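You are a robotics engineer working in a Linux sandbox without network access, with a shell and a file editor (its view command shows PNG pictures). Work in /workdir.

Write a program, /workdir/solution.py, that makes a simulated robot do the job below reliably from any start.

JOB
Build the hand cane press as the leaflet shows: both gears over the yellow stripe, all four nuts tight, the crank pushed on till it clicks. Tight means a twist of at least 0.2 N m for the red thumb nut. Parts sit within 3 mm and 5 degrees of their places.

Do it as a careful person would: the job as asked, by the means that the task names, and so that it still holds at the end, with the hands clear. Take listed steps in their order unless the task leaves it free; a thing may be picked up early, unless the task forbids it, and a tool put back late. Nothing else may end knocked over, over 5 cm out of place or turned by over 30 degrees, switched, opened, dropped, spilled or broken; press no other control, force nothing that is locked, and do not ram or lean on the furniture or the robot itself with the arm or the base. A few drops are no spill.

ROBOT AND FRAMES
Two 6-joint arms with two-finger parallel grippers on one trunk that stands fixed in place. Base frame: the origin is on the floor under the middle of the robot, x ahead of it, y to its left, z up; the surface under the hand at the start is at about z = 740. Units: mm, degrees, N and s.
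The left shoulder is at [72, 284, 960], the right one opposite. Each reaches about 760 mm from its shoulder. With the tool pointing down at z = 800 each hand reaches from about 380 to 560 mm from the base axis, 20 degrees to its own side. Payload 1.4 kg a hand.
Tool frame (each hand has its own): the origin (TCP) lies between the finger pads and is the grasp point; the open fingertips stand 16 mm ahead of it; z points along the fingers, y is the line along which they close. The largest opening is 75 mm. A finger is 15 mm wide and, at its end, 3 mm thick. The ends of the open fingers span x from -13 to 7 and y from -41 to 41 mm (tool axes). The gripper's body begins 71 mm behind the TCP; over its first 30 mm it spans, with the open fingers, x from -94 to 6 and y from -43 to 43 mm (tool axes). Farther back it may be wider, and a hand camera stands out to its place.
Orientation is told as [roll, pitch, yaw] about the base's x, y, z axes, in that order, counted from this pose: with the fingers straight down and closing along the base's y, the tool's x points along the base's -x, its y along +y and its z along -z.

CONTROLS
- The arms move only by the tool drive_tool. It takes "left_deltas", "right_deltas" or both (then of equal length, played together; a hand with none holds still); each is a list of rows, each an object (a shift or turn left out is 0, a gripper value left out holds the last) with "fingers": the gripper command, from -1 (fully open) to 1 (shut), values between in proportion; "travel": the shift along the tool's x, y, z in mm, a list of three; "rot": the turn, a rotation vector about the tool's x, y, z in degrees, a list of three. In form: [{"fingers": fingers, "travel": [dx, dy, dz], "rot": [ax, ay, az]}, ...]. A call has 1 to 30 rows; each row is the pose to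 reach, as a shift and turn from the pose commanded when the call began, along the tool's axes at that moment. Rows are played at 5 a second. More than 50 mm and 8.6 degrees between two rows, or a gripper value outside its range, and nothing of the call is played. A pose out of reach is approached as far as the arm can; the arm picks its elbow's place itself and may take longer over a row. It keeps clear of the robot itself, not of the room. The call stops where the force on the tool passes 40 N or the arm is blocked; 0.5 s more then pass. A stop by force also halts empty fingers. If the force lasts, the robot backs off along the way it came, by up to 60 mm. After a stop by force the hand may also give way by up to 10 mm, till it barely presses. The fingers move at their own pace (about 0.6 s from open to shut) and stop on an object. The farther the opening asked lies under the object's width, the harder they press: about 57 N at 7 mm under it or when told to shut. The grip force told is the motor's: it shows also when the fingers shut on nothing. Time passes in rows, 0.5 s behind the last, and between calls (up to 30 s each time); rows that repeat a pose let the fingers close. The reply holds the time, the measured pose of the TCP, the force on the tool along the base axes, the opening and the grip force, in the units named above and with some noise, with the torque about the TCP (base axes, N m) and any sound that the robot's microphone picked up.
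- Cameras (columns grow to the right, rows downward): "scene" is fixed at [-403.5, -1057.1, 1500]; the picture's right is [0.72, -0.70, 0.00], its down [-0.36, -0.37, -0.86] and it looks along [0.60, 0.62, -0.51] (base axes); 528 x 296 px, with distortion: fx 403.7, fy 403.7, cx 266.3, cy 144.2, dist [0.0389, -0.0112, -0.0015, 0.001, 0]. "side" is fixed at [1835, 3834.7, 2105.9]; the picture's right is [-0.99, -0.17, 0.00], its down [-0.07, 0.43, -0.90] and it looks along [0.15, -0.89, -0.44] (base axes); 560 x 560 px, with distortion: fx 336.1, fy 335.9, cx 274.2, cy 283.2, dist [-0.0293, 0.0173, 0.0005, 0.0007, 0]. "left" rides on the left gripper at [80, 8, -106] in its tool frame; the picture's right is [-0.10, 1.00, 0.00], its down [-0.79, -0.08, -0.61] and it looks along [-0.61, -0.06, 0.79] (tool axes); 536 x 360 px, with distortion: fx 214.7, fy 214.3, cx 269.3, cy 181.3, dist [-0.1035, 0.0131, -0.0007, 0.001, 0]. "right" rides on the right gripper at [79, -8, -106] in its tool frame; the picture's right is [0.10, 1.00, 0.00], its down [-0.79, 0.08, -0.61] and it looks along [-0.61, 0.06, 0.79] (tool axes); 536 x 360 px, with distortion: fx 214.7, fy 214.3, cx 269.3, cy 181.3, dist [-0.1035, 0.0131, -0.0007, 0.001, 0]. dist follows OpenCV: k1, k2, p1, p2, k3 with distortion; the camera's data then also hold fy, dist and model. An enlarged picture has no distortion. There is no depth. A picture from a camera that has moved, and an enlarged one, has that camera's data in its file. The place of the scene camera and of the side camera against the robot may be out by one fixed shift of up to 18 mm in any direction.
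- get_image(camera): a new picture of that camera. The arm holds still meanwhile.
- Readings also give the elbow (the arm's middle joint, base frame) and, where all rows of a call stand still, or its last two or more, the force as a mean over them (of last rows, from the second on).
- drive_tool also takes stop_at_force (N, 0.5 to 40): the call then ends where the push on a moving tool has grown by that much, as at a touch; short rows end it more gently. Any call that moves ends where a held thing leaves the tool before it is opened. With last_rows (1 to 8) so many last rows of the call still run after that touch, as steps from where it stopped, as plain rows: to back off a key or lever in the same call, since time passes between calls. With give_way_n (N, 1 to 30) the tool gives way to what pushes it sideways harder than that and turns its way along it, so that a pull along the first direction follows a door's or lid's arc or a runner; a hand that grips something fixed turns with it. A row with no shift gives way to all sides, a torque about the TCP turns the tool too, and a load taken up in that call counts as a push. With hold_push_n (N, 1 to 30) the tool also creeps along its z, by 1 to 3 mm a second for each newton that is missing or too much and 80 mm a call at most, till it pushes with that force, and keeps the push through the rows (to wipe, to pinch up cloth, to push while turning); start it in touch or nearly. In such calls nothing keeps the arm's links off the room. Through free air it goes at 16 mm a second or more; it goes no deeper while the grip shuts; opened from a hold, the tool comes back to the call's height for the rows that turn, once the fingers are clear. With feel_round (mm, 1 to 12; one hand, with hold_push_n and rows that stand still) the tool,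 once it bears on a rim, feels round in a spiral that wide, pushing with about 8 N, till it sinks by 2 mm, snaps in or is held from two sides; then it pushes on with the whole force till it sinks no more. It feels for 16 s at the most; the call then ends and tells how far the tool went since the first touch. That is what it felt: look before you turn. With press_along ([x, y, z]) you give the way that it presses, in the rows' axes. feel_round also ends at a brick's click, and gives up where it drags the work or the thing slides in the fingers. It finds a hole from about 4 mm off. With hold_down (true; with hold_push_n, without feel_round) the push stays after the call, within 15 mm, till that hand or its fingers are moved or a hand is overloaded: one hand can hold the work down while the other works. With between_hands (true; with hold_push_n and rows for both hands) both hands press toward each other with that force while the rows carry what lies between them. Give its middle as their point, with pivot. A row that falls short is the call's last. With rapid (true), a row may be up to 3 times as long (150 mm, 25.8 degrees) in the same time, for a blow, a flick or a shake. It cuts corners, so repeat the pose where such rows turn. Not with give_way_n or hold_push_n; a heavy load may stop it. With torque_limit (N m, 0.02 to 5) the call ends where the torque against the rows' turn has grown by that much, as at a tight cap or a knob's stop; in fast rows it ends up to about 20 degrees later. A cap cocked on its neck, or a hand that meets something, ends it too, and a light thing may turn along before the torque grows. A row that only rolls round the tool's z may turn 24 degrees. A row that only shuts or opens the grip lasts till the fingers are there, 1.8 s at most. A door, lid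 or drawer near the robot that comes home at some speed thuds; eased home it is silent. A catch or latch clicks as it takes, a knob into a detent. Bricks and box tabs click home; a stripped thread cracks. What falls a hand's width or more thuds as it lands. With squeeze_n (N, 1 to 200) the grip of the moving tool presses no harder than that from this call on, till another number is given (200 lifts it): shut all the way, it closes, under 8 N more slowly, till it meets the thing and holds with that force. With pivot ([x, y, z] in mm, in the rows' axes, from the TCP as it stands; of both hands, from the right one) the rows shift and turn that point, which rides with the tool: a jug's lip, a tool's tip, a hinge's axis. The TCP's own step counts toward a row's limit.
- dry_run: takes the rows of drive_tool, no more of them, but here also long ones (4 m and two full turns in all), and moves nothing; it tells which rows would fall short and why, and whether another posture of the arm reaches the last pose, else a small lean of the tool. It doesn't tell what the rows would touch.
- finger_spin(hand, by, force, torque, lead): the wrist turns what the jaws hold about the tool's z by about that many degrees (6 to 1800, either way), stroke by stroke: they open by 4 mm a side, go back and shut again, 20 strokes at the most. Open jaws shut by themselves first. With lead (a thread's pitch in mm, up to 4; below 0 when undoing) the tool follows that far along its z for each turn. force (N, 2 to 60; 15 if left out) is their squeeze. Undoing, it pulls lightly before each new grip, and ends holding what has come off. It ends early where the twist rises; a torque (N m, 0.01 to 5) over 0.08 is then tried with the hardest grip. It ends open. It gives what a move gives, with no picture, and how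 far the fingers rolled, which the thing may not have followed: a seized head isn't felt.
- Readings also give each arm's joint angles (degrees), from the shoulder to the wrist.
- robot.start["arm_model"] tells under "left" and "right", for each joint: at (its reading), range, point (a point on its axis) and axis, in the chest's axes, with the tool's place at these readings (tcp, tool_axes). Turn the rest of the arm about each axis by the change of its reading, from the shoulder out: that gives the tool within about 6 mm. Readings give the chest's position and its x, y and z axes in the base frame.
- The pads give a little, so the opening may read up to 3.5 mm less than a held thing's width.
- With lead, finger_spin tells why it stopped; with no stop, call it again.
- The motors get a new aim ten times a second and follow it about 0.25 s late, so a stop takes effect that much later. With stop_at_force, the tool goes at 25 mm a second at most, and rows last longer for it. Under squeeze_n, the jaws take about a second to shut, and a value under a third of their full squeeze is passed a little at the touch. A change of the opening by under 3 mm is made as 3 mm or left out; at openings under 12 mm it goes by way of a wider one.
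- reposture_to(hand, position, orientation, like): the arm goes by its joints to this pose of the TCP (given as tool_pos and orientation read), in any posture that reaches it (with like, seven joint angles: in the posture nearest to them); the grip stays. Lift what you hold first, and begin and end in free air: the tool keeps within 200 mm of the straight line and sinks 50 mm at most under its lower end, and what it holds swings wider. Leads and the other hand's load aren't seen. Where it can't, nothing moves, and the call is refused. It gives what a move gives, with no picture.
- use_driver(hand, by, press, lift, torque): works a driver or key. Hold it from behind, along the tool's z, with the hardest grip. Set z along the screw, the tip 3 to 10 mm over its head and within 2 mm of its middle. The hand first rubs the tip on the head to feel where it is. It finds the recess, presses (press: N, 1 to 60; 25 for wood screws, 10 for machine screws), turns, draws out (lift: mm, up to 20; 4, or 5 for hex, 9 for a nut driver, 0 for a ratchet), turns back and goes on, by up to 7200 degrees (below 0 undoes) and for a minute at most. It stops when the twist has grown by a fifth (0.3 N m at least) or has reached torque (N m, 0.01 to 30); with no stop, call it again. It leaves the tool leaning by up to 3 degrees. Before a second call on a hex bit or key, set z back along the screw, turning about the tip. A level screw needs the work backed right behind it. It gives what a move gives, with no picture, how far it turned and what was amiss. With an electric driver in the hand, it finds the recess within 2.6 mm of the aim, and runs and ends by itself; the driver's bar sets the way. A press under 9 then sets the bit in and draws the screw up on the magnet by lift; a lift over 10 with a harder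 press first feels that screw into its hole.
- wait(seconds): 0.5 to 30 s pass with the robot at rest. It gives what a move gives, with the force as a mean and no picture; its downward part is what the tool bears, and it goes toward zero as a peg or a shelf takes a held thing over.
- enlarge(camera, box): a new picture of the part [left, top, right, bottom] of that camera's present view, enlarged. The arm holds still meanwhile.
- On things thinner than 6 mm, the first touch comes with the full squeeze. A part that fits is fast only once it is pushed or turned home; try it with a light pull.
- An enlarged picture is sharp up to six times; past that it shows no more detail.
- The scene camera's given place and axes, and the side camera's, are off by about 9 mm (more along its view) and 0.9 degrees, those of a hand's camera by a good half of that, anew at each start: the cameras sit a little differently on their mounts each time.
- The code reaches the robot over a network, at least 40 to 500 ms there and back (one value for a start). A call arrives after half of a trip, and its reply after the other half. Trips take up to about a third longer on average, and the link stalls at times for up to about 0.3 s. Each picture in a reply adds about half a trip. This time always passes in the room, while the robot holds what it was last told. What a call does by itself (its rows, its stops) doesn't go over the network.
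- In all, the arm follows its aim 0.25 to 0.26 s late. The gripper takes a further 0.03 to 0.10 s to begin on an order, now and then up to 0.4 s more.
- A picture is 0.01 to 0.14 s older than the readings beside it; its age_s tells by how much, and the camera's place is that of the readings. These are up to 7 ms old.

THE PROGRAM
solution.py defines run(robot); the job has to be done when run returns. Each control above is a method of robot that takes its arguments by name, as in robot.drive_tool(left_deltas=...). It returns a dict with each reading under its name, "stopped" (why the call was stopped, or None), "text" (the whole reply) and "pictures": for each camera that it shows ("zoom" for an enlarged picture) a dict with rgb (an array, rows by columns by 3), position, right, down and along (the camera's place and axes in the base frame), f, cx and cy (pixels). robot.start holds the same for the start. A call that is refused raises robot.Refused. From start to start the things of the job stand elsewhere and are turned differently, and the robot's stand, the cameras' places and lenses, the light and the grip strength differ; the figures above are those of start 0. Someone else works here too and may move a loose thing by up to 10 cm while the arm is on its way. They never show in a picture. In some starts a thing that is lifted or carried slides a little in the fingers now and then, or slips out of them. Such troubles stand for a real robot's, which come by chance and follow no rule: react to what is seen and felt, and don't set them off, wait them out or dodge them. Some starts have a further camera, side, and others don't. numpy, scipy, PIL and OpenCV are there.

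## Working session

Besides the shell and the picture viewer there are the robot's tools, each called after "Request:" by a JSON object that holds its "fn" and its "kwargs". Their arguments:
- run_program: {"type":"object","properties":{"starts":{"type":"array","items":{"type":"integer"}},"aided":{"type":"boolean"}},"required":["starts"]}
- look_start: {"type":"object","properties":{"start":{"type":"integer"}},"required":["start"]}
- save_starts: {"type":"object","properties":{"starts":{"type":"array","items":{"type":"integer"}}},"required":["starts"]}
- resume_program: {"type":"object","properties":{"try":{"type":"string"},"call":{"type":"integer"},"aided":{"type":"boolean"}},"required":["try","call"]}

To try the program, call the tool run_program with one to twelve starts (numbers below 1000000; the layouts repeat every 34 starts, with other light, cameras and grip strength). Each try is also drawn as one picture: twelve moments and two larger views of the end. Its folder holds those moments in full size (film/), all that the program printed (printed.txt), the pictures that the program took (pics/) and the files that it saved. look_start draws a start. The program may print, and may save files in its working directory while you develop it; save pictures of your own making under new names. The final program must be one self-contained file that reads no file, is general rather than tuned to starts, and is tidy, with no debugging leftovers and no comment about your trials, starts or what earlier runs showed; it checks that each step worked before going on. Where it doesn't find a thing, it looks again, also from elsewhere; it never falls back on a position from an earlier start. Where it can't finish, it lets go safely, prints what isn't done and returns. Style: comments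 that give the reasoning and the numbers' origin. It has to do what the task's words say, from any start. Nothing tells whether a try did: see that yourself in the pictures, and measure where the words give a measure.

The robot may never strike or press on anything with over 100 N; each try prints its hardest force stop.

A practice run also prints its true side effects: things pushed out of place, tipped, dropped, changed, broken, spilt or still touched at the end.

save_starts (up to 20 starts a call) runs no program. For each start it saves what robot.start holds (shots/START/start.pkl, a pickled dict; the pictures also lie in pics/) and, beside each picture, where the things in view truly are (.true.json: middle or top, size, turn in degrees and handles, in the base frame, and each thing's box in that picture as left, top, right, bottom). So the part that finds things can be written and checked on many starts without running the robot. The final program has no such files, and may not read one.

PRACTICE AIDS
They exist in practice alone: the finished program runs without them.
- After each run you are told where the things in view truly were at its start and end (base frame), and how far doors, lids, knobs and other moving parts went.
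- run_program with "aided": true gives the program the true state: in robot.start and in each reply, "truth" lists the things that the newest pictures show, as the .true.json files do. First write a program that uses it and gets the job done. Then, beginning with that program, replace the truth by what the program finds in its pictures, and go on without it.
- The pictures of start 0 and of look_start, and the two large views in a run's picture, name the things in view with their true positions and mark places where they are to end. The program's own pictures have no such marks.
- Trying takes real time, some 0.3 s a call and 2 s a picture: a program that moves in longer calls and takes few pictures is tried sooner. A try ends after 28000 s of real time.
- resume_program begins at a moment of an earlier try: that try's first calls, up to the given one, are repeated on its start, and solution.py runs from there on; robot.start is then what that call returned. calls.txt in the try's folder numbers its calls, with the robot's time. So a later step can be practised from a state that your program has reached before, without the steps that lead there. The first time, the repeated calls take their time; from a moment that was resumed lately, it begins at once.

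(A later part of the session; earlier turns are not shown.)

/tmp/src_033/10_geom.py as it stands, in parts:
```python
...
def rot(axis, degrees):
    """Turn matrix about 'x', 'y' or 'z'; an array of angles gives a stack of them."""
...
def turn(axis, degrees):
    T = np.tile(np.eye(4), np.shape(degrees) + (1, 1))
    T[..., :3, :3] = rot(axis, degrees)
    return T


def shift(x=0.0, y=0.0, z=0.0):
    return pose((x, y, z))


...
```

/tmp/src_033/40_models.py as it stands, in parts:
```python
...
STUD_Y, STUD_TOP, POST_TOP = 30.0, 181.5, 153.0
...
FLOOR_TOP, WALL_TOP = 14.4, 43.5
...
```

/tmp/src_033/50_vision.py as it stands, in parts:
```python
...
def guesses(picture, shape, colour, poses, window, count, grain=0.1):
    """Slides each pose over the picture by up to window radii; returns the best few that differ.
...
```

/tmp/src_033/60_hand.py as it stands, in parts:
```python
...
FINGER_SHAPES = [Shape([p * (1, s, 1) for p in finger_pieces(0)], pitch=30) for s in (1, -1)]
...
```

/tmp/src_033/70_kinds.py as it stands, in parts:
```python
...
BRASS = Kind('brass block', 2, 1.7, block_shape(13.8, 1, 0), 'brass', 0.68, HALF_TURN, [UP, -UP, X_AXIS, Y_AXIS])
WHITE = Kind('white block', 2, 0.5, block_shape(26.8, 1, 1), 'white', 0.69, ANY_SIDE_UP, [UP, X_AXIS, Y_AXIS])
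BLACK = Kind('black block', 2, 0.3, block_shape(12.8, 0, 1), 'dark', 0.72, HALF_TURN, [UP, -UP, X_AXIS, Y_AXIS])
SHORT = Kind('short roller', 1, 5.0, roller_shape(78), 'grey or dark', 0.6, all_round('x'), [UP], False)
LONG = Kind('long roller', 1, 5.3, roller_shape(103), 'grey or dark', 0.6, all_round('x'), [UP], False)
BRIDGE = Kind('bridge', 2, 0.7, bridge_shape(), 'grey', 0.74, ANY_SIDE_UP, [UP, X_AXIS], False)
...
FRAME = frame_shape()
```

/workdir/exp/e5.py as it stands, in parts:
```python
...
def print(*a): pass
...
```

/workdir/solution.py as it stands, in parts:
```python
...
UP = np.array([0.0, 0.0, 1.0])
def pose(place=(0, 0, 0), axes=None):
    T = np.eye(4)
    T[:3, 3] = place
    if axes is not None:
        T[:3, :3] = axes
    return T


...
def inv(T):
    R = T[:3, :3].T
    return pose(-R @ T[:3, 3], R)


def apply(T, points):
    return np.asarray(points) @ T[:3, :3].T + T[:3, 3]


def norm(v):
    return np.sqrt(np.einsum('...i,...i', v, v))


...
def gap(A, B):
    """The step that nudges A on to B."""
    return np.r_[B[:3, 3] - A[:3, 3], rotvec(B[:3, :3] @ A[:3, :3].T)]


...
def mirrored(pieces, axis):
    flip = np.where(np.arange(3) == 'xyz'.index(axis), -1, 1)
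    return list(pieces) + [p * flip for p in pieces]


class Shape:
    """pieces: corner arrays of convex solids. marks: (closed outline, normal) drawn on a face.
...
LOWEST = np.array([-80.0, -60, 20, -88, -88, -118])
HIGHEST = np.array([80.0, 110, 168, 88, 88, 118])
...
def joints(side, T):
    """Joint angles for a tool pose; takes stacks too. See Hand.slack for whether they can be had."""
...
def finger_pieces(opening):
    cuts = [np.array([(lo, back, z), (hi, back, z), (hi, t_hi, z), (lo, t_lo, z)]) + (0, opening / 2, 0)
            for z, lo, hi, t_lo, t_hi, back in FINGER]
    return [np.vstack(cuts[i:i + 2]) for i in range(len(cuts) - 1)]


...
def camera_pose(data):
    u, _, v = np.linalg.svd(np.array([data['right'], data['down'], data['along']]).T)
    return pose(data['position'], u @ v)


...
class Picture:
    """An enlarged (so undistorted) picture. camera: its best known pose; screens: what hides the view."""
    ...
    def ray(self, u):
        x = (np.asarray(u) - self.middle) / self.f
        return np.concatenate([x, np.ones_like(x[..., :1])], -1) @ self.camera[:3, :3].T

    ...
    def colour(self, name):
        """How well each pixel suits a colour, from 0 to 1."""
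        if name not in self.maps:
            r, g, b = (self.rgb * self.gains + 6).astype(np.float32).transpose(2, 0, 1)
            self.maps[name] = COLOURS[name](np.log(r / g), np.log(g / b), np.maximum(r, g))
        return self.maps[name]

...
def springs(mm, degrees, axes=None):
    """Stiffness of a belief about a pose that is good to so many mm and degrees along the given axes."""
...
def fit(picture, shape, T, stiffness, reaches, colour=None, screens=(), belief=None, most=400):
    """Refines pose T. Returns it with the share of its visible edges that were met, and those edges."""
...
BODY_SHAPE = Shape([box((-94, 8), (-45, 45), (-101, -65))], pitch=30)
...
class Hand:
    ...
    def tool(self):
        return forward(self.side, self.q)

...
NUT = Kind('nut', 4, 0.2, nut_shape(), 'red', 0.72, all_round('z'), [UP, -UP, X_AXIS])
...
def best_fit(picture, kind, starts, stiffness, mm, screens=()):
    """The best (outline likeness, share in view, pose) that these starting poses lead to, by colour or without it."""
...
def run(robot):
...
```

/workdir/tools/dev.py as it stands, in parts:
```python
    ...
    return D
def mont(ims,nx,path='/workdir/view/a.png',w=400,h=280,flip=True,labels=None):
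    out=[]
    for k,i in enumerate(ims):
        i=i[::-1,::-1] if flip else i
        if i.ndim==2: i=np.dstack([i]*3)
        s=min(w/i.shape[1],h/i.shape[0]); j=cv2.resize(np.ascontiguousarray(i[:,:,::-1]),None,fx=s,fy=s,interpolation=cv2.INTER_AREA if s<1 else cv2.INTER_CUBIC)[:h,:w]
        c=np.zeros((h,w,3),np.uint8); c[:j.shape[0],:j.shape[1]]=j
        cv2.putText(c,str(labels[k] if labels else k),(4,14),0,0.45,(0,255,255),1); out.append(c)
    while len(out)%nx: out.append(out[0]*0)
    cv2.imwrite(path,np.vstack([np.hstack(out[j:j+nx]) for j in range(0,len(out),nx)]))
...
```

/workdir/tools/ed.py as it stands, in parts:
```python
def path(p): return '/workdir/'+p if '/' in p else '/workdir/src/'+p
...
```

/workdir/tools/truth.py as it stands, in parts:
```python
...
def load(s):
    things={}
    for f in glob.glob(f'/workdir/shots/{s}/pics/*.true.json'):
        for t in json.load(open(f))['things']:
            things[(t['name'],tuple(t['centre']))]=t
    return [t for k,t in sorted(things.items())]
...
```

Request:
{"fn": "run_program", "kwargs": {"starts": [64,65,66,67,74,75,76,79,81,82], "aided": false}}

```text
start 64: the program ran to its end; ended at 2368 s after 1214 calls; force stops 0; side effects: none; picture: runs/033_start64/film.png
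truly, at the start (base frame, mm): short-shafted roller middle [599.0, 357.0, 780.0], turned -121.0 degrees; hand press frame middle [613.0, 90.0, 831.0], turned -90.0 degrees; long-shafted roller middle [690.0, 363.0, 780.0], turned -124.0 degrees; juice pan middle [508.0, 395.0, 761.0], turned -78.0 degrees; pulp strainer middle [536.0, 264.0, 758.0], turned -78.0 degrees; feed plate middle [396.0, 380.0, 758.0], turned -74.0 degrees; brass bearing block middle [506.0, -80.0, 762.0], turned -90.0 degrees; white spacer block middle [581.0, -80.0, 775.0], turned -90.0 degrees; black top block middle [437.0, -11.0, 753.0], turned 96.0 degrees; clamp bridge middle [664.0, -80.0, 755.0], turned -90.0 degrees; brass bearing block middle [516.0, -205.0, 762.0], turned -38.0 degrees; white spacer block middle [559.0, -127.0, 775.0], turned 79.0 degrees; black top block middle [406.0, -126.0, 761.0], turned -131.0 degrees; clamp bridge middle [630.0, -184.0, 755.0], turned -97.0 degrees; red thumb nut middle [435.0, -186.0, 756.0], turned -114.0 degrees; red thumb nut middle [465.0, -229.0, 756.0], turned -90.0 degrees
truly, at the end (base frame, mm): short-shafted roller middle [451.0, 101.0, 812.0], turned -177.0 degrees; hand press frame middle [452.0, 92.0, 831.0], turned -87.0 degrees; long-shafted roller middle [451.0, 89.0, 866.0], turned -177.0 degrees; juice pan middle [452.0, 92.0, 768.0], turned -87.0 degrees; pulp strainer middle [452.0, 92.0, 769.0], turned -87.0 degrees; feed plate middle [393.0, 90.0, 840.0], turned 92.0 degrees; brass bearing block middle [455.0, 28.0, 799.0], turned -87.0 degrees; black top block middle [448.0, 157.0, 880.0], turned 93.0 degrees; brass bearing block middle [448.0, 156.0, 799.0], turned -87.0 degrees; white spacer block middle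 [455.0, 28.0, 840.0], turned 93.0 degrees; black top block middle [455.0, 28.0, 880.0], turned -87.0 degrees; clamp bridge middle [454.0, 27.0, 901.0], turned -87.0 degrees; red thumb nut middle [478.0, 158.0, 916.0], turned -81.0 degrees; red thumb nut middle [425.0, 27.0, 916.0], turned -80.0 degrees; red thumb nut middle [418.0, 155.0, 916.0], turned -89.0 degrees; red thumb nut middle [485.0, 30.0, 916.0], turned 146.0 degrees

start 65: the program ran to its end; ended at 1927 s after 1250 calls; force stops 0; side effects: none; picture: runs/033_start65/film.png
truly, at the start (base frame, mm): short-shafted roller middle [583.0, 271.0, 780.0], turned -113.0 degrees; hand press frame middle [625.0, -17.0, 831.0], turned -90.0 degrees; long-shafted roller middle [673.0, 284.0, 780.0], turned -116.0 degrees; juice pan middle [490.0, 302.0, 761.0], turned -74.0 degrees; pulp strainer middle [528.0, 173.0, 758.0], turned -74.0 degrees; feed plate middle [435.0, 219.0, 760.0], turned -74.0 degrees; brass bearing block middle [506.0, -180.0, 762.0], turned -90.0 degrees; white spacer block middle [543.0, -197.0, 775.0], turned 19.0 degrees; black top block middle [417.0, -153.0, 761.0], turned -110.0 degrees; clamp bridge middle [664.0, -180.0, 755.0], turned -90.0 degrees; brass bearing block middle [526.0, -303.0, 762.0], turned 129.0 degrees; white spacer block middle [581.0, -255.0, 775.0], turned -90.0 degrees; black top block middle [431.0, -255.0, 761.0], turned -90.0 degrees; clamp bridge middle [640.0, -279.0, 755.0], turned 108.0 degrees; red thumb nut middle [431.0, -317.0, 756.0], turned -90.0 degrees; red thumb nut middle [489.0, -317.0, 756.0], turned -90.0 degrees
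truly, at the end (base frame, mm): short-shafted roller middle [447.0, -13.0, 812.0], turned -2.0 degrees; hand press frame middle [446.0, -20.0, 831.0], turned -92.0 degrees; long-shafted roller middle [446.0, -23.0, 866.0], turned 178.0 degrees; juice pan middle [446.0, -19.0, 768.0], turned -92.0 degrees; pulp strainer middle [444.0, -20.0, 769.0], turned -92.0 degrees; feed plate middle [435.0, 219.0, 760.0], turned -74.0 degrees; brass bearing block middle [449.0, 44.0, 799.0], turned -92.0 degrees; white spacer block middle [448.0, 44.0, 840.0], turned 88.0 degrees; black top block middle [449.0, 44.0, 880.0], turned -92.0 degrees; brass bearing block middle [445.0, -85.0, 799.0], turned 88.0 degrees; white spacer block middle [444.0, -84.0, 840.0], turned -92.0 degrees; black top block middle [444.0, -84.0, 880.0], turned -92.0 degrees; clamp bridge middle [445.0, -83.0, 901.0], turned 88.0 degrees; red thumb nut middle [474.0, -85.0, 916.0], turned -126.0 degrees; red thumb nut middle [479.0, 43.0, 923.0], turned 72.0 degrees; red thumb nut middle [414.0, -83.0, 916.0], turned 163.0 degrees
Stopped, as no nut could be taken up. Not done: nut, feed plate, crank.

start 66: the program ran to its end; ended at 2713 s after 2085 calls; force stops 0; side effects: none; picture: runs/033_start66/film.png
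truly, at the start (base frame, mm): short-shafted roller middle [599.0, 307.0, 780.0], turned -121.0 degrees; hand press frame middle [613.0, 40.0, 831.0], turned -90.0 degrees; long-shafted roller middle [690.0, 313.0, 780.0], turned -124.0 degrees; juice pan middle [466.0, 423.0, 759.0], turned -102.0 degrees; pulp strainer middle [536.0, 214.0, 758.0], turned -78.0 degrees; feed plate middle [447.0, 267.0, 760.0], turned -78.0 degrees; brass bearing block middle [435.0, -159.0, 762.0], turned -109.0 degrees; white spacer block middle [581.0, -130.0, 775.0], turned -90.0 degrees; black top block middle [407.0, -100.0, 761.0], turned 35.0 degrees; clamp bridge middle [664.0, -130.0, 755.0], turned -90.0 degrees; brass bearing block middle [536.0, -299.0, 762.0], turned -70.0 degrees; white spacer block middle [549.0, -243.0, 775.0], turned 115.0 degrees; black top block middle [483.0, -98.0, 761.0], turned -106.0 degrees; clamp bridge middle [664.0, -205.0, 755.0], turned -90.0 degrees; red thumb nut middle [404.0, -337.0, 756.0], turned -25.0 degrees; red thumb nut middle [462.0, -252.0, 756.0], turned -50.0 degrees
truly, at the end (base frame, mm): short-shafted roller middle [450.0, 48.0, 812.0], turned -179.0 degrees; hand press frame middle [450.0, 40.0, 831.0], turned -90.0 degrees; long-shafted roller middle [450.0, 36.0, 866.0], turned -179.0 degrees; juice pan middle [450.0, 39.0, 768.0], turned 91.0 degrees; pulp strainer middle [449.0, 38.0, 769.0], turned -90.0 degrees; feed plate middle [447.0, 267.0, 760.0], turned -78.0 degrees; brass bearing block middle [450.0, -25.0, 799.0], turned -89.0 degrees; white spacer block middle [450.0, 104.0, 840.0], turned -89.0 degrees; black top block middle [450.0, -24.0, 880.0], turned -89.0 degrees; clamp bridge middle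 [449.0, 103.0, 901.0], turned -90.0 degrees; brass bearing block middle [449.0, 104.0, 799.0], turned -89.0 degrees; white spacer block middle [451.0, -24.0, 840.0], turned 91.0 degrees; black top block middle [449.0, 104.0, 880.0], turned -90.0 degrees; clamp bridge middle [450.0, -25.0, 901.0], turned -89.0 degrees; red thumb nut middle [421.0, -25.0, 916.0], turned -86.0 degrees; red thumb nut middle [423.0, -237.0, 756.0], turned -41.0 degrees
Stopped, as the nut would not go in. Not done: nut, nut, nut, feed plate, crank.

start 67: the program ran to its end; ended at 1650 s after 1095 calls; force stops 0; side effects: none; picture: runs/033_start67/film.png
truly, at the start (base frame, mm): short-shafted roller middle [549.0, 357.0, 780.0], turned -124.0 degrees; hand press frame middle [559.0, 86.0, 831.0], turned -88.0 degrees; long-shafted roller middle [640.0, 363.0, 780.0], turned -127.0 degrees; juice pan middle [378.0, 480.0, 757.0], turned -155.0 degrees; pulp strainer middle [486.0, 264.0, 758.0], turned -78.0 degrees; feed plate middle [397.0, 317.0, 760.0], turned -78.0 degrees; brass bearing block middle [423.0, -53.0, 762.0], turned -78.0 degrees; white spacer block middle [496.0, -87.0, 775.0], turned 43.0 degrees; black top block middle [381.0, -80.0, 761.0], turned -90.0 degrees; clamp bridge middle [614.0, -80.0, 755.0], turned -90.0 degrees; brass bearing block middle [576.0, -286.0, 762.0], turned 106.0 degrees; white spacer block middle [470.0, -169.0, 775.0], turned 164.0 degrees; black top block middle [362.0, -167.0, 761.0], turned 51.0 degrees; clamp bridge middle [560.0, -177.0, 755.0], turned -62.0 degrees; red thumb nut middle [381.0, -217.0, 756.0], turned -90.0 degrees; red thumb nut middle [439.0, -217.0, 756.0], turned -90.0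 degrees
truly, at the end (base frame, mm): short-shafted roller middle [446.0, 88.0, 812.0], turned -177.0 degrees; hand press frame middle [445.0, 81.0, 831.0], turned -86.0 degrees; long-shafted roller middle [446.0, 75.0, 866.0], turned -177.0 degrees; juice pan middle [447.0, 80.0, 768.0], turned 93.0 degrees; pulp strainer middle [446.0, 80.0, 769.0], turned -87.0 degrees; feed plate middle [397.0, 317.0, 760.0], turned -78.0 degrees; brass bearing block middle [442.0, 144.0, 799.0], turned -87.0 degrees; black top block middle [442.0, 145.0, 880.0], turned -87.0 degrees; brass bearing block middle [450.0, 17.0, 799.0], turned 93.0 degrees; white spacer block middle [450.0, 17.0, 840.0], turned 93.0 degrees; black top block middle [450.0, 17.0, 880.0], turned 93.0 degrees; clamp bridge middle [449.0, 16.0, 901.0], turned -87.0 degrees; red thumb nut middle [479.0, 19.0, 916.0], turned -110.0 degrees; red thumb nut middle [439.0, -217.0, 756.0], turned -90.0 degrees; red thumb nut middle [410.0, -267.0, 756.0], turned -90.0 degrees; red thumb nut middle [419.0, 15.0, 916.0], turned 111.0 degrees
Stopped, as the fingers missed the nut on its stud. Not done: nut, nut, nut, feed plate, crank.

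start 74: the program ran to its end; ended at 1870 s after 1215 calls; force stops 0; side effects: none; picture: runs/033_start74/film.png
truly, at the start (base frame, mm): short-shafted roller middle [599.0, 357.0, 780.0], turned -69.0 degrees; hand press frame middle [612.0, 88.0, 831.0], turned -90.0 degrees; long-shafted roller middle [690.0, 363.0, 780.0], turned -158.0 degrees; juice pan middle [428.0, 419.0, 761.0], turned 17.0 degrees; pulp strainer middle [536.0, 264.0, 758.0], turned -78.0 degrees; feed plate middle [447.0, 316.0, 760.0], turned -78.0 degrees; brass bearing block middle [474.0, -91.0, 762.0], turned -67.0 degrees; white spacer block middle [532.0, -75.0, 775.0], turned -18.0 degrees; black top block middle [414.0, -89.0, 761.0], turned 29.0 degrees; clamp bridge middle [664.0, -80.0, 755.0], turned -90.0 degrees; brass bearing block middle [534.0, -226.0, 762.0], turned 54.0 degrees; white spacer block middle [510.0, -147.0, 775.0], turned 149.0 degrees; black top block middle [431.0, -155.0, 761.0], turned -90.0 degrees; clamp bridge middle [664.0, -155.0, 755.0], turned -90.0 degrees; red thumb nut middle [413.0, -254.0, 756.0], turned 167.0 degrees; red thumb nut middle [435.0, -206.0, 756.0], turned -139.0 degrees
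truly, at the end (base frame, mm): short-shafted roller middle [452.0, 100.0, 812.0], turned -178.0 degrees; hand press frame middle [453.0, 91.0, 831.0], turned -88.0 degrees; long-shafted roller middle [452.0, 89.0, 866.0], turned -178.0 degrees; juice pan middle [452.0, 91.0, 768.0], turned -88.0 degrees; pulp strainer middle [452.0, 92.0, 769.0], turned -89.0 degrees; feed plate middle [393.0, 90.0, 840.0], turned -88.0 degrees; brass bearing block middle [450.0, 156.0, 799.0], turned -88.0 degrees; white spacer block middle [455.0, 27.0, 840.0], turned -88.0 degrees; black top block middle [455.0, 27.0, 880.0], turned 92.0 degrees; clamp bridge middle [450.0, 154.0, 901.0], turned -88.0 degrees; brass bearing block middle [455.0, 27.0, 799.0], turned 92.0 degrees; white spacer block middle [450.0, 156.0, 840.0], turned 92.0 degrees; black top block middle [450.0, 156.0, 880.0], turned -88.0 degrees; clamp bridge middle [454.0, 27.0, 901.0], turned -88.0 degrees; red thumb nut middle [420.0, 154.0, 916.0], turned -105.0 degrees; red thumb nut middle [485.0, 29.0, 916.0], turned 143.0 degrees

start 75: the program ran to its end; ended at 1545 s after 1069 calls; force stops 0; side effects: none; picture: runs/033_start75/film.png
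truly, at the start (base frame, mm): short-shafted roller middle [553.0, 318.0, 780.0], turned -49.0 degrees; hand press frame middle [551.0, 29.0, 831.0], turned -89.0 degrees; long-shafted roller middle [643.0, 305.0, 780.0], turned -40.0 degrees; juice pan middle [431.0, 426.0, 761.0], turned 139.0 degrees; pulp strainer middle [472.0, 241.0, 758.0], turned -90.0 degrees; feed plate middle [335.0, 289.0, 752.0], turned 92.0 degrees; brass bearing block middle [456.0, -130.0, 762.0], turned -90.0 degrees; white spacer block middle [531.0, -130.0, 775.0], turned -90.0 degrees; black top block middle [366.0, -107.0, 761.0], turned 10.0 degrees; clamp bridge middle [614.0, -130.0, 755.0], turned -90.0 degrees; brass bearing block middle [456.0, -205.0, 762.0], turned -90.0 degrees; white spacer block middle [502.0, -180.0, 775.0], turned -30.0 degrees; black top block middle [379.0, -200.0, 761.0], turned 108.0 degrees; clamp bridge middle [614.0, -205.0, 755.0], turned -90.0 degrees; red thumb nut middle [381.0, -267.0, 756.0], turned -90.0 degrees; red thumb nut middle [411.0, -257.0, 756.0], turned -57.0 degrees
truly, at the end (base frame, mm): short-shafted roller middle [443.0, 36.0, 812.0], turned -178.0 degrees; hand press frame middle [444.0, 28.0, 831.0], turned -88.0 degrees; long-shafted roller middle [443.0, 23.0, 866.0], turned -178.0 degrees; juice pan middle [444.0, 28.0, 768.0], turned 92.0 degrees; pulp strainer middle [445.0, 28.0, 769.0], turned -88.0 degrees; feed plate middle [335.0, 289.0, 752.0], turned 92.0 degrees; brass bearing block middle [446.0, -37.0, 799.0], turned -88.0 degrees; white spacer block middle [446.0, -37.0, 840.0], turned -88.0 degrees; black top block middle [442.0, 92.0, 880.0], turned 92.0 degrees; clamp bridge middle [442.0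, 93.0, 901.0], turned -88.0 degrees; brass bearing block middle [441.0, 92.0, 799.0], turned -88.0 degrees; white spacer block middle [441.0, 92.0, 840.0], turned -88.0 degrees; black top block middle [446.0, -37.0, 880.0], turned 92.0 degrees; clamp bridge middle [445.0, -37.0, 901.0], turned -88.0 degrees; red thumb nut middle [471.0, 93.0, 921.0], turned 32.0 degrees; red thumb nut middle [411.0, 91.0, 916.0], turned 109.0 degrees
Stopped, as no nut could be taken up. Not done: nut, feed plate, crank.

start 76: the program ran to its end; ended at 2050 s after 1228 calls; force stops 0; side effects: none; picture: runs/033_start76/film.png
truly, at the start (base frame, mm): short-shafted roller middle [599.0, 307.0, 780.0], turned -120.0 degrees; hand press frame middle [613.0, 40.0, 831.0], turned -90.0 degrees; long-shafted roller middle [690.0, 313.0, 780.0], turned -122.0 degrees; juice pan middle [478.0, 376.0, 761.0], turned 86.0 degrees; pulp strainer middle [536.0, 214.0, 758.0], turned -78.0 degrees; feed plate middle [405.0, 278.0, 757.0], turned -77.0 degrees; brass bearing block middle [467.0, -121.0, 762.0], turned 25.0 degrees; white spacer block middle [581.0, -130.0, 775.0], turned -90.0 degrees; black top block middle [406.0, -140.0, 761.0], turned 43.0 degrees; clamp bridge middle [625.0, -127.0, 755.0], turned 22.0 degrees; brass bearing block middle [512.0, -225.0, 762.0], turned -168.0 degrees; white spacer block middle [512.0, -281.0, 775.0], turned 1.0 degrees; black top block middle [454.0, -185.0, 761.0], turned -153.0 degrees; clamp bridge middle [664.0, -205.0, 755.0], turned -90.0 degrees; red thumb nut middle [463.0, -338.0, 756.0], turned -179.0 degrees; red thumb nut middle [408.0, -247.0, 756.0], turned -44.0 degrees
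truly, at the end (base frame, mm): short-shafted roller middle [435.0, 50.0, 812.0], turned -178.0 degrees; hand press frame middle [435.0, 42.0, 831.0], turned -88.0 degrees; long-shafted roller middle [435.0, 39.0, 866.0], turned -178.0 degrees; juice pan middle [434.0, 42.0, 768.0], turned -88.0 degrees; pulp strainer middle [435.0, 42.0, 769.0], turned -88.0 degrees; feed plate middle [376.0, 41.0, 840.0], turned -88.0 degrees; brass bearing block middle [433.0, 106.0, 799.0], turned -88.0 degrees; white spacer block middle [433.0, 106.0, 840.0], turned -88.0 degrees; black top block middle [437.0, -22.0, 880.0], turned 91.0 degrees; clamp bridge middle [434.0, 105.0, 901.0], turned 91.0 degrees; brass bearing block middle [437.0, -23.0, 799.0], turned 92.0 degrees; white spacer block middle [437.0, -23.0, 840.0], turned -88.0 degrees; black top block middle [433.0, 106.0, 880.0], turned -88.0 degrees; clamp bridge middle [436.0, -23.0, 901.0], turned -88.0 degrees; red thumb nut middle [467.0, -21.0, 916.0], turned 81.0 degrees; red thumb nut middle [403.0, 105.0, 916.0], turned -145.0 degrees

start 79: the program ran to its end; ended at 2173 s after 1461 calls; force stops 0; side effects: none; picture: runs/033_start79/film.png
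truly, at the start (base frame, mm): short-shafted roller middle [499.0, 457.0, 780.0], turned -112.0 degrees; hand press frame middle [497.0, 181.0, 831.0], turned -89.0 degrees; long-shafted roller middle [590.0, 463.0, 780.0], turned -114.0 degrees; juice pan middle [342.0, 529.0, 761.0], turned -177.0 degrees; pulp strainer middle [436.0, 364.0, 758.0], turned -78.0 degrees; feed plate middle [327.0, 424.0, 760.0], turned -170.0 degrees; brass bearing block middle [395.0, 28.0, 762.0], turned 38.0 degrees; white spacer block middle [481.0, 20.0, 775.0], turned -90.0 degrees; black top block middle [320.0, 51.0, 761.0], turned 171.0 degrees; clamp bridge middle [564.0, 20.0, 755.0], turned -90.0 degrees; brass bearing block middle [485.0, -186.0, 762.0], turned -87.0 degrees; white spacer block middle [548.0, -18.0, 775.0], turned -90.0 degrees; black top block middle [342.0, -34.0, 761.0], turned -134.0 degrees; clamp bridge middle [564.0, -55.0, 755.0], turned -90.0 degrees; red thumb nut middle [310.0, -121.0, 756.0], turned 156.0 degrees; red thumb nut middle [389.0, -117.0, 756.0], turned -90.0 degrees
truly, at the end (base frame, mm): short-shafted roller middle [443.0, 192.0, 812.0], turned -175.0 degrees; hand press frame middle [444.0, 183.0, 831.0], turned -85.0 degrees; long-shafted roller middle [444.0, 180.0, 866.0], turned -175.0 degrees; juice pan middle [444.0, 182.0, 768.0], turned 96.0 degrees; pulp strainer middle [444.0, 182.0, 769.0], turned -84.0 degrees; feed plate middle [385.0, 179.0, 840.0], turned -84.0 degrees; brass bearing block middle [450.0, 120.0, 799.0], turned 95.0 degrees; white spacer block middle [438.0, 247.0, 840.0], turned -85.0 degrees; black top block middle [438.0, 247.0, 880.0], turned -85.0 degrees; clamp bridge middle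 [449.0, 120.0, 901.0], turned -85.0 degrees; brass bearing block middle [438.0, 247.0, 799.0], turned -85.0 degrees; white spacer block middle [449.0, 119.0, 840.0], turned -85.0 degrees; black top block middle [449.0, 120.0, 880.0], turned -86.0 degrees; clamp bridge middle [438.0, 246.0, 901.0], turned -85.0 degrees; red thumb nut middle [409.0, 244.0, 916.0], turned 114.0 degrees; red thumb nut middle [468.0, 249.0, 916.0], turned 109.0 degrees

start 81: the program ran to its end; ended at 1910 s after 1313 calls; force stops 0; side effects: none; picture: runs/033_start81/film.png
truly, at the start (base frame, mm): short-shafted roller middle [547.0, 336.0, 780.0], turned -126.0 degrees; hand press frame middle [563.0, 40.0, 831.0], turned -90.0 degrees; long-shafted roller middle [638.0, 332.0, 780.0], turned -129.0 degrees; juice pan middle [461.0, 384.0, 761.0], turned -84.0 degrees; pulp strainer middle [474.0, 250.0, 758.0], turned -84.0 degrees; feed plate middle [355.0, 367.0, 760.0], turned 80.0 degrees; brass bearing block middle [408.0, -92.0, 762.0], turned -128.0 degrees; white spacer block middle [531.0, -130.0, 775.0], turned -90.0 degrees; black top block middle [362.0, -143.0, 761.0], turned 90.0 degrees; clamp bridge middle [614.0, -130.0, 755.0], turned -90.0 degrees; brass bearing block middle [441.0, -180.0, 762.0], turned -1.0 degrees; white spacer block middle [531.0, -205.0, 775.0], turned -90.0 degrees; black top block middle [381.0, -220.0, 761.0], turned 132.0 degrees; clamp bridge middle [580.0, -205.0, 755.0], turned 159.0 degrees; red thumb nut middle [381.0, -267.0, 756.0], turned -90.0 degrees; red thumb nut middle [439.0, -267.0, 756.0], turned -90.0 degrees
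truly, at the end (base frame, mm): short-shafted roller middle [431.0, 49.0, 812.0], turned -179.0 degrees; hand press frame middle [431.0, 40.0, 831.0], turned -89.0 degrees; long-shafted roller middle [431.0, 38.0, 866.0], turned -179.0 degrees; juice pan middle [431.0, 41.0, 768.0], turned -89.0 degrees; pulp strainer middle [430.0, 41.0, 769.0], turned -89.0 degrees; feed plate middle [372.0, 41.0, 840.0], turned -89.0 degrees; brass bearing block middle [430.0, 104.0, 799.0], turned -89.0 degrees; white spacer block middle [430.0, 105.0, 840.0], turned -89.0 degrees; black top block middle [430.0, 105.0, 880.0], turned 91.0 degrees; clamp bridge middle [433.0, -24.0, 901.0], turned -90.0 degrees; brass bearing block middle [432.0, -23.0, 799.0], turned -89.0 degrees; white spacer block middle [432.0, -24.0, 840.0], turned -89.0 degrees; black top block middle [432.0, -24.0, 880.0], turned 91.0 degrees; clamp bridge middle [429.0, 104.0, 901.0], turned 90.0 degrees; red thumb nut middle [400.0, 104.0, 916.0], turned 138.0 degrees; red thumb nut middle [461.0, -23.0, 916.0], turned -15.0 degrees

start 82: the program ran to its end; ended at 1794 s after 1145 calls; force stops 0; side effects: none; picture: runs/033_start82/film.png
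truly, at the start (base frame, mm): short-shafted roller middle [599.0, 257.0, 780.0], turned -118.0 degrees; hand press frame middle [613.0, -10.0, 831.0], turned -90.0 degrees; long-shafted roller middle [690.0, 263.0, 780.0], turned -121.0 degrees; juice pan middle [508.0, 295.0, 761.0], turned -78.0 degrees; pulp strainer middle [536.0, 164.0, 758.0], turned -78.0 degrees; feed plate middle [447.0, 217.0, 760.0], turned -78.0 degrees; brass bearing block middle [504.0, -152.0, 762.0], turned 83.0 degrees; white spacer block middle [581.0, -180.0, 775.0], turned -90.0 degrees; black top block middle [476.0, -251.0, 761.0], turned -50.0 degrees; clamp bridge middle [664.0, -180.0, 755.0], turned -90.0 degrees; brass bearing block middle [512.0, -315.0, 762.0], turned -171.0 degrees; white spacer block middle [578.0, -398.0, 771.0], turned 168.0 degrees; black top block middle [410.0, -291.0, 761.0], turned -7.0 degrees; clamp bridge middle [563.0, -300.0, 755.0], turned 169.0 degrees; red thumb nut middle [405.0, -153.0, 756.0], turned -33.0 degrees; red thumb nut middle [452.0, -387.0, 756.0], turned -102.0 degrees
truly, at the end (base frame, mm): short-shafted roller middle [436.0, -1.0, 812.0], turned 1.0 degrees; hand press frame middle [436.0, -9.0, 831.0], turned -89.0 degrees; long-shafted roller middle [436.0, -12.0, 866.0], turned -179.0 degrees; juice pan middle [435.0, -9.0, 768.0], turned -89.0 degrees; pulp strainer middle [434.0, -10.0, 769.0], turned -89.0 degrees; feed plate middle [377.0, -10.0, 840.0], turned -89.0 degrees; brass bearing block middle [435.0, 55.0, 799.0], turned 90.0 degrees; white spacer block middle [436.0, -73.0, 840.0], turned -89.0 degrees; black top block middle [436.0, -73.0, 880.0], turned -89.0 degrees; clamp bridge middle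 [434.0, 54.0, 901.0], turned -90.0 degrees; brass bearing block middle [437.0, -74.0, 799.0], turned -89.0 degrees; white spacer block middle [435.0, 55.0, 840.0], turned -89.0 degrees; black top block middle [435.0, 55.0, 880.0], turned -89.0 degrees; clamp bridge middle [436.0, -73.0, 901.0], turned 90.0 degrees; red thumb nut middle [465.0, 55.0, 916.0], turned -88.0 degrees; red thumb nut middle [467.0, -73.0, 916.0], turned 162.0 degrees
```

```bash
cd /workdir && ls runs/033_start67 && ls runs/033_start67/pics | wc -l && ls runs/033_start67/pics | tail -4 && cat runs/033_start67/pics/$(ls runs/033_start67/pics | grep json | tail -1) | head -c 900; tail -3 runs/033_start67/calls.txt; cat runs/033_start67/printed.txt | head
```

```text
calls.txt
film
film.png
pics
printed.txt
solution.py
620
998_zoom.json
998_zoom.png
999_zoom.json
999_zoom.png
{"position": [362.5, -63.3, 1007.8], "right": [-0.577, 0.8167, 0.0021], "down": [0.2311, 0.1608, 0.9595], "along": [0.7834, 0.5542, -0.2816], "f": 854.1, "cx": 344.1, "cy": 430.1, "age_s": 0.021}1093 1646.2 s drive_tool
1094 1649.3 s drive_tool
1095 1650.4 s drive_tool
Stopped, as the fingers missed the nut on its stud. Not done: nut, nut, nut, feed plate, crank.
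```

View /workdir/runs/033_start67/film.png

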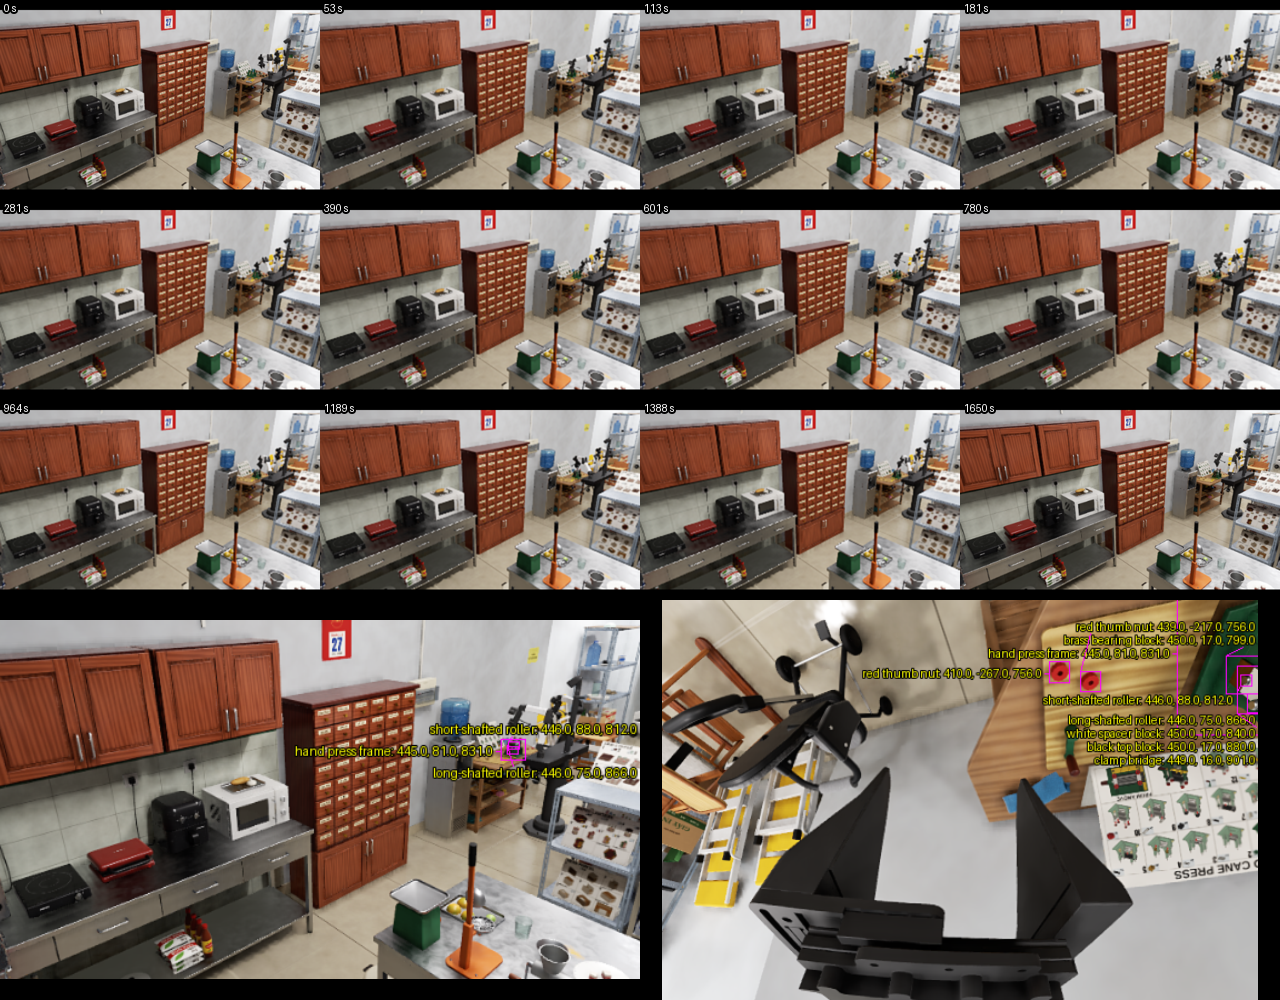

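```bash
cd /workdir && cat > tools/pm.py <<'EOF'
# pm.py RUN_startN idx idx ... | a-b[:step]  -> view/a.png : montage of the program's own pictures (upright)
import sys,glob,cv2,numpy as np,os
d='/workdir/runs/'+sys.argv[1]+'/pics/'
have=sorted(int(os.path.basename(f).split('_')[0]) for f in glob.glob(d+'*_zoom.png'))
want=[]
for a in sys.argv[2:]:
    if '-' in a:
        r,_,s=a.partition(':'); lo,hi=map(int,r.split('-')); want+=[n for n in have if lo<=n<=hi][::int(s or 1)]
    else: want.append(int(a))
W,H=int(os.environ.get('W',256)),int(os.environ.get('H',190)); cols=1280//W
tiles=[]
for n in want:
    im=cv2.imread(d+f'{n:03d}_zoom.png')[::-1,::-1]; s=min(W/im.shape[1],H/im.shape[0]); im=cv2.resize(im,None,fx=s,fy=s,interpolation=cv2.INTER_AREA)
    t=np.zeros((H,W,3),np.uint8); t[:im.shape[0],:im.shape[1]]=im[:H,:W]; cv2.putText(t,str(n),(3,14),0,0.5,(0,255,255),2); tiles.append(t)
while len(tiles)%cols: tiles.append(np.zeros((H,W,3),np.uint8))
cv2.imwrite('/workdir/view/a.png',np.vstack([np.hstack(tiles[i:i+cols]) for i in range(0,len(tiles),cols)])); print(len(want),'of',len(have),have[-1])
EOF
python3 - <<'EOF'
import glob,os
d='/workdir/runs/033_start67/'
have=sorted(int(os.path.basename(f).split('_')[0]) for f in glob.glob(d+'pics/*_zoom.png'))
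calls=[l.split() for l in open(d+'calls.txt')]
en=[int(c[0]) for c in calls if c[3]=='enlarge']
print(len(have),len(en),have[-70:],en[-5:], [h-e for h,e in zip(have,en)][::40])
print(''.join({'enlarge':'E','drive_tool':'.','reposture_to':'r'}[c[3]] for c in calls[700:]))
EOF
```

```text
306 306 [926, 935, 936, 942, 947, 949, 952, 954, 957, 959, 960, 963, 964, 971, 973, 974, 981, 986, 988, 991, 993, 996, 998, 999, 1002, 1003, 1010, 1012, 1013, 1019, 1024, 1026, 1030, 1032, 1035, 1037, 1038, 1042, 1043, 1052, 1053, 1057, 1062, 1064, 1067, 1069, 1072, 1074, 1075, 1080, 1081, 1090, 1091, 1097, 1102, 1104, 1107, 1109, 1112, 1114, 1115, 1118, 1119, 1128, 1129, 1139, 1140, 1148, 1149, 1153] [1076, 1077, 1085, 1086, 1090] [0, 23, 36, 43, 48, 54, 59, 61]
....rr..............EE.....E.EE.EE..............E.EE...EE.....E...rr...EE...E....E.E..E.E..E.EE..EE.....E.............rr.EE.................EE............rr.EE....rr.EE....rr.EE..rr.E....E.E..E.E..E.EE..EE......E.EE..rr.E....E.E..E.E..E.EE..EE......E.EE..rr.E....E.E..E.E..E.EE...EE...rr...EE...E....E.E..E.E..E.EE...EE...rr...EE..rr.E....E.E..E.E..E.EE..EE...rr...EE........EE...rr..EE...E.....
```

```bash
cd /workdir && python3 tools/pm.py 033_start67 896-974
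```

```text
21 of 306 1153
```

View /workdir/view/a.png

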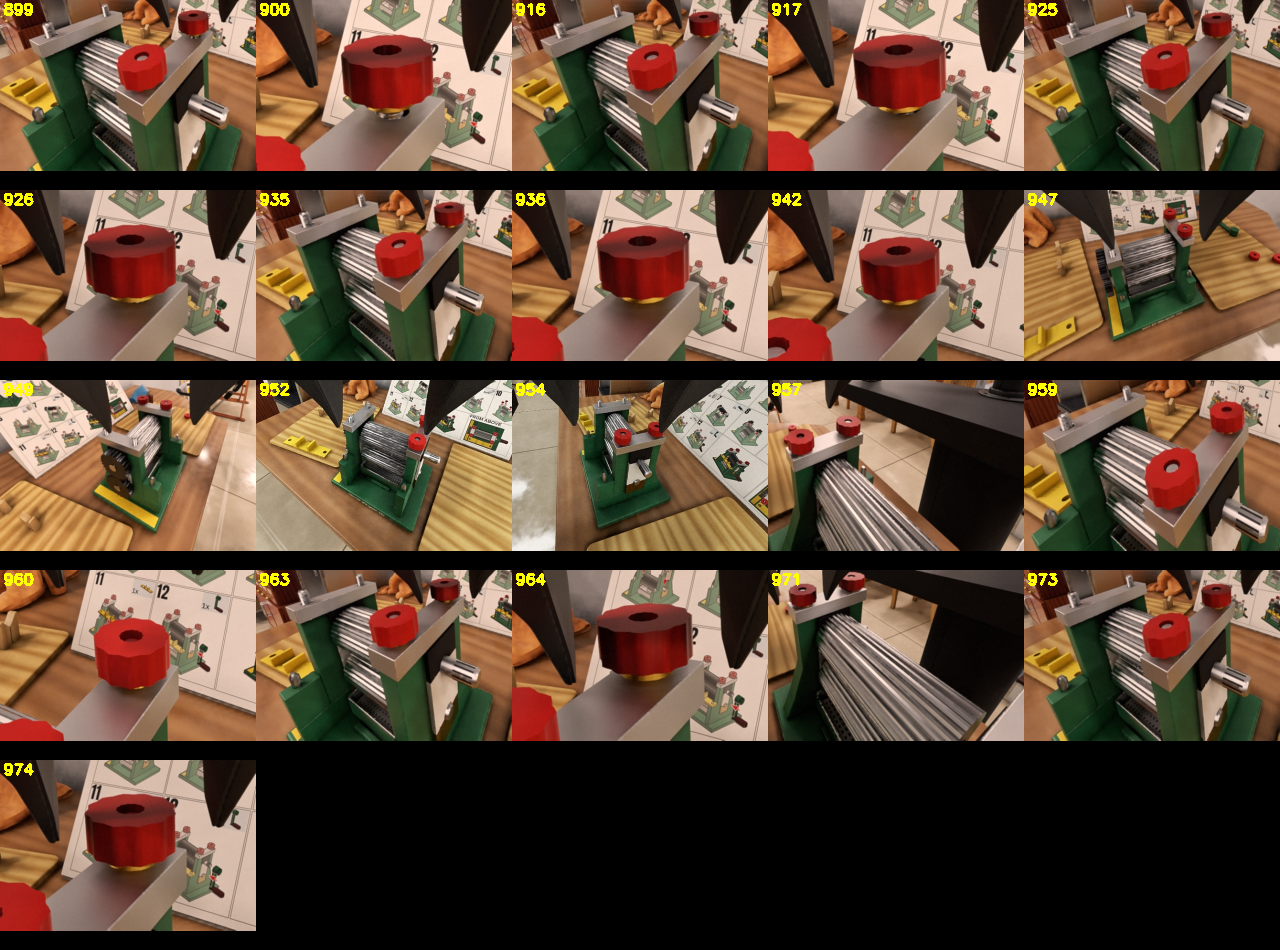

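```bash
cd /workdir && cat > tools/nutrel.py <<'EOF'
# nutrel.py RUN_startN lo hi : where nuts show in tool axes in the program's own close-ups
import sys,glob,os,json
exec(open('/workdir/runs/'+sys.argv[1]+'/solution.py').read().split('def run(')[0])
np.set_printoptions(precision=1,suppress=True,linewidth=160)
d='/workdir/runs/'+sys.argv[1]+'/pics/'
have=sorted(int(os.path.basename(f).split('_')[0]) for f in glob.glob(d+'*_zoom.png'))
def data(n):
    j=json.load(open(d+f'{n:03d}_zoom.json')); j['rgb']=cv2.imread(d+f'{n:03d}_zoom.png')[...,::-1].copy(); return j
def nominal(s): return camera_pose(dict(position=[80,8*s,-106],right=[-.1*s,1,0],down=[-.79,-.08*s,-.61],along=[-.61,-.06*s,.79]))
fingers=Shape(mirrored(finger_pieces(74.9),'y')); M={}
for n,s in zip(have[:2],(1,-1)):
    j=data(n); C=camera_pose(j); tool=C@inv(nominal(s)); p=Picture(j,C,[(BODY_SHAPE,tool,3.)],np.ones(3))
    T,sc,_=fit(p,fingers,tool,springs(4,0.5),(24,16,10,6,4),'dark',most=600); M[s]=inv(T)@C; print('mount',s,round(sc,2),gap(nominal(s),M[s]))
def side_of(C):
    return max((1,-1),key=lambda s:np.minimum(joints(s,C@inv(nominal(s)))-LOWEST,HIGHEST-joints(s,C@inv(nominal(s)))).min())
if __name__=='__main__':
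  for n in have:
    if not int(sys.argv[2])<=n<=int(sys.argv[3]): continue
    j=data(n)
    if j['f']<900: continue
    C=camera_pose(j); s=int(sys.argv[4]) if len(sys.argv)>4 else side_of(C); tool=C@inv(M[s]); p=Picture(j,C,[],np.ones(3))
    red=p.colour('red')>0.5; k,lab,st,mid=cv2.connectedComponentsWithStats(red.astype(np.uint8))
    if k<2: continue
    i=1+np.argmin(norm(mid[1:]-p.size/2)+1e4*(st[1:,4]<0.02*red.size)); dist=p.f*26/st[i,2]
    X=p.eye+p.ray(mid[i])*dist
    sc,sh,T=best_fit(p,NUT,[pose(X-2*UP)],springs(8,6),4)
    print(n,s,f'{sc:.2f}','nut in tool',apply(inv(tool),T[:3,3]),'up in tool',(tool[:3,:3].T@T[:3,2]).round(2).tolist(),'q',joints(s,tool))
EOF
python3 tools/nutrel.py 033_start67 780 1045 -1
```

```text
mount 1 0.68 [-5.6  3.3  4.1 -0.7 -0.4  0.1]
mount -1 0.75 [-4.3  3.8  4.  -0.3 -0.4  0.1]
783 -1 0.88 nut in tool [ 0.5 -0.   9.1] up in tool [-0.5, -0.0, -0.86] q [ 10.5   8.2 136.5   7.3  -9.6 -17. ]
786 -1 0.65 nut in tool [5.3 0.4 3.8] up in tool [-0.46, 0.04, -0.89] q [38.4 40.6 54.9 56.7  9.6 17.3]
789 -1 0.64 nut in tool [3.8 0.2 5.7] up in tool [-0.46, 0.06, -0.89] q [38.5 39.4 62.3 50.6  9.5 17.3]
812 -1 0.88 nut in tool [-3.3  1.4 17.7] up in tool [-0.56, 0.11, -0.82] q [35.8 28.2 82.1 33.6  1.   6.2]
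829 -1 0.86 nut in tool [ 1.  -1.1 25.5] up in tool [-0.56, 0.1, -0.82] q [36.2 27.6 81.5 34.5  1.8  6.5]
833 -1 0.89 nut in tool [-4.1  0.5 21.4] up in tool [-0.56, 0.11, -0.82] q [36.  27.6 82.8 33.4  1.3  6.3]
855 -1 0.68 nut in tool [-6.5  0.7 18.8] up in tool [-0.64, 0.12, -0.76] q [35.4 27.7 84.2 31.5 -0.2  6.5]
880 -1 0.86 nut in tool [ 0.2 -0.6 20.9] up in tool [-0.56, 0.1, -0.82] q [36.  28.  82.1 33.9  1.5  6.3]
900 -1 0.86 nut in tool [-0.  -0.6 21. ] up in tool [-0.55, 0.1, -0.83] q [35.9 28.2 82.2 33.7  1.3  6.3]
917 -1 0.84 nut in tool [ 0.6  0.8 20.3] up in tool [-0.55, 0.11, -0.83] q [35.7 28.4 82.4 33.5  1.1  6.3]
926 -1 0.87 nut in tool [ 0.3  0.2 21.7] up in tool [-0.56, 0.1, -0.82] q [35.9 27.9 83.  33.   1.5  6.3]
936 -1 0.85 nut in tool [-0.6 -1.  21.2] up in tool [-0.55, 0.11, -0.83] q [36.1 28.2 82.7 33.5  1.7  6.7]
942 -1 0.85 nut in tool [-3.3 -1.1 27. ] up in tool [-0.55, 0.11, -0.83] q [36.1 27.4 83.  34.   1.2  6.8]
964 -1 0.72 nut in tool [-8.5  0.8 21. ] up in tool [-0.63, 0.12, -0.76] q [35.7 28.3 84.4 31.4  0.7  6.6]
974 -1 0.87 nut in tool [-0.2 -1.1 23.2] up in tool [-0.56, 0.1, -0.83] q [36.2 27.9 83.  33.2  1.9  6.5]
981 -1 0.87 nut in tool [-2.6  0.1 28.4] up in tool [-0.56, 0.1, -0.82] q [36.2 27.  83.6 33.4  2.   6.6]
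1003 -1 0.74 nut in tool [-9.7  1.9 20.6] up in tool [-0.63, 0.14, -0.76] q [35.5 28.3 85.  30.4  0.5  6.5]
1013 -1 0.86 nut in tool [ 1.2 -1.8 20.1] up in tool [-0.56, 0.1, -0.83] q [36.2 28.7 82.2 33.4  1.7  6.4]
1019 -1 0.86 nut in tool [-0.9 -2.9 28.8] up in tool [-0.56, 0.11, -0.82] q [36.3 27.4 82.8 33.8  1.5  7. ]
1043 -1 0.71 nut in tool [-8.6  2.6 23.1] up in tool [-0.64, 0.11, -0.76] q [35.3 27.6 85.8 29.7 -0.1  6.5]
```

```bash
cd /workdir && cat > tools/nutrel2.py <<'EOF'
# nutrel2.py RUN_startN side x y yaw(frame truth) pairs...: frame picture n, nut picture n+1 -> nut and tool in frame axes
import sys
src=open('/workdir/tools/nutrel.py').read(); exec(src[:src.index("if __name__")])
s=int(sys.argv[2]); F0=pose((float(sys.argv[3]),float(sys.argv[4]),740),rot('z',float(sys.argv[5])))
scr=[(BRIDGE.shape,shift(x,0,POST_TOP+7.5)) for x in (64,-64)]+[(LONG.shape,shift(0,0,126.5)),(SHORT.shape,shift(0,0,73))]+[(k.shape,shift(x,0,WALL_TOP+z)) for x in (64,-64) for k,z in((BRASS,15),(WHITE,56),(BLACK,96))]
for n in map(int,sys.argv[6:]):
    j=data(n); C=camera_pose(j); tool=C@inv(M[s])
    hs=[(FINGER_SHAPES[0],tool@shift(y=21),1),(FINGER_SHAPES[1],tool@shift(y=-21),1),(BODY_SHAPE,tool,3.)]
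    p=Picture(j,C,hs,np.ones(3)); best=None
    for T in guesses(p,FRAME,'green',np.array([F0@turn('z',a) for a in (-4,0,4)]),0.5,3,0.04):
        for mm,re in((30,(24,16,10)),(10,(9,6,4,3)),(10,(6,4,3))):
            T,sc,e=fit(p,FRAME,T,springs(mm,mm/5),re,'green',[(S,T@P,1.) for S,P in scr],most=700)
        if best is None or sc>best[0]: best=(sc,T,e.count)
    sc,F,cnt=best
    j=data(n+1); C=camera_pose(j); p=Picture(j,C,[],np.ones(3))
    red=p.colour('red')>0.5; k,lab,st,mid=cv2.connectedComponentsWithStats(red.astype(np.uint8))
    i=1+np.argmin(norm(mid[1:]-p.size/2)+1e4*(st[1:,4]<0.02*red.size)); X=p.eye+p.ray(mid[i])*p.f*26/st[i,2]
    s2,sh,T=best_fit(p,NUT,[pose(X-2*UP,F[:3,:3])],springs(8,2),4); N=apply(inv(F),T[:3,3])
    pl=shift(64*np.sign(N[0]),30*np.sign(N[1]),175)
    h=[best_fit(p,NUT,[F@shift(z=z)@pl],springs((0.8,0.8,4),2),4) for z in (1,5)]
    print(n,f'frame {sc:.2f} {cnt} nut {s2:.2f}',N,'tool',apply(inv(F),tool[:3,3]),'z',(F[:3,:3].T@tool[:3,2]).round(2).tolist(),'h',[(round(a[0],2),round(gap(pl,inv(F)@a[2])[2],1)) for a in h])
EOF
python3 tools/nutrel2.py 033_start67 -1 445 81 -86 811 828 832 854 879 899 916 925 935 963 973 2>&1 | sed 's/np.float64//g'
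```

```text
mount 1 0.68 [-5.6  3.3  4.1 -0.7 -0.4  0.1]
mount -1 0.75 [-4.3  3.8  4.  -0.3 -0.4  0.1]
811 frame 0.26 442 nut 0.88 [ 83.5  21.5 186.5] tool [ 91.   11.2 199.4] z [-0.29, 0.47, -0.83] h [((0.49), (0.5)), ((0.49), (3.6))]
828 frame 0.23 427 nut 0.86 [ 88.1  20.9 185.4] tool [ 94.9   8.5 206.6] z [-0.32, 0.5, -0.81] h [((0.32), (0.2)), ((0.35), (5.3))]
Traceback (most recent call last):
  File "/workdir/tools/nutrel2.py", line 7, in <module>
    j=data(n); C=camera_pose(j); tool=C@inv(M[s])
  File "<string>", line 8, in data
FileNotFoundError: [Errno 2] No such file or directory: '/workdir/runs/033_start67/pics/832_zoom.json'
```

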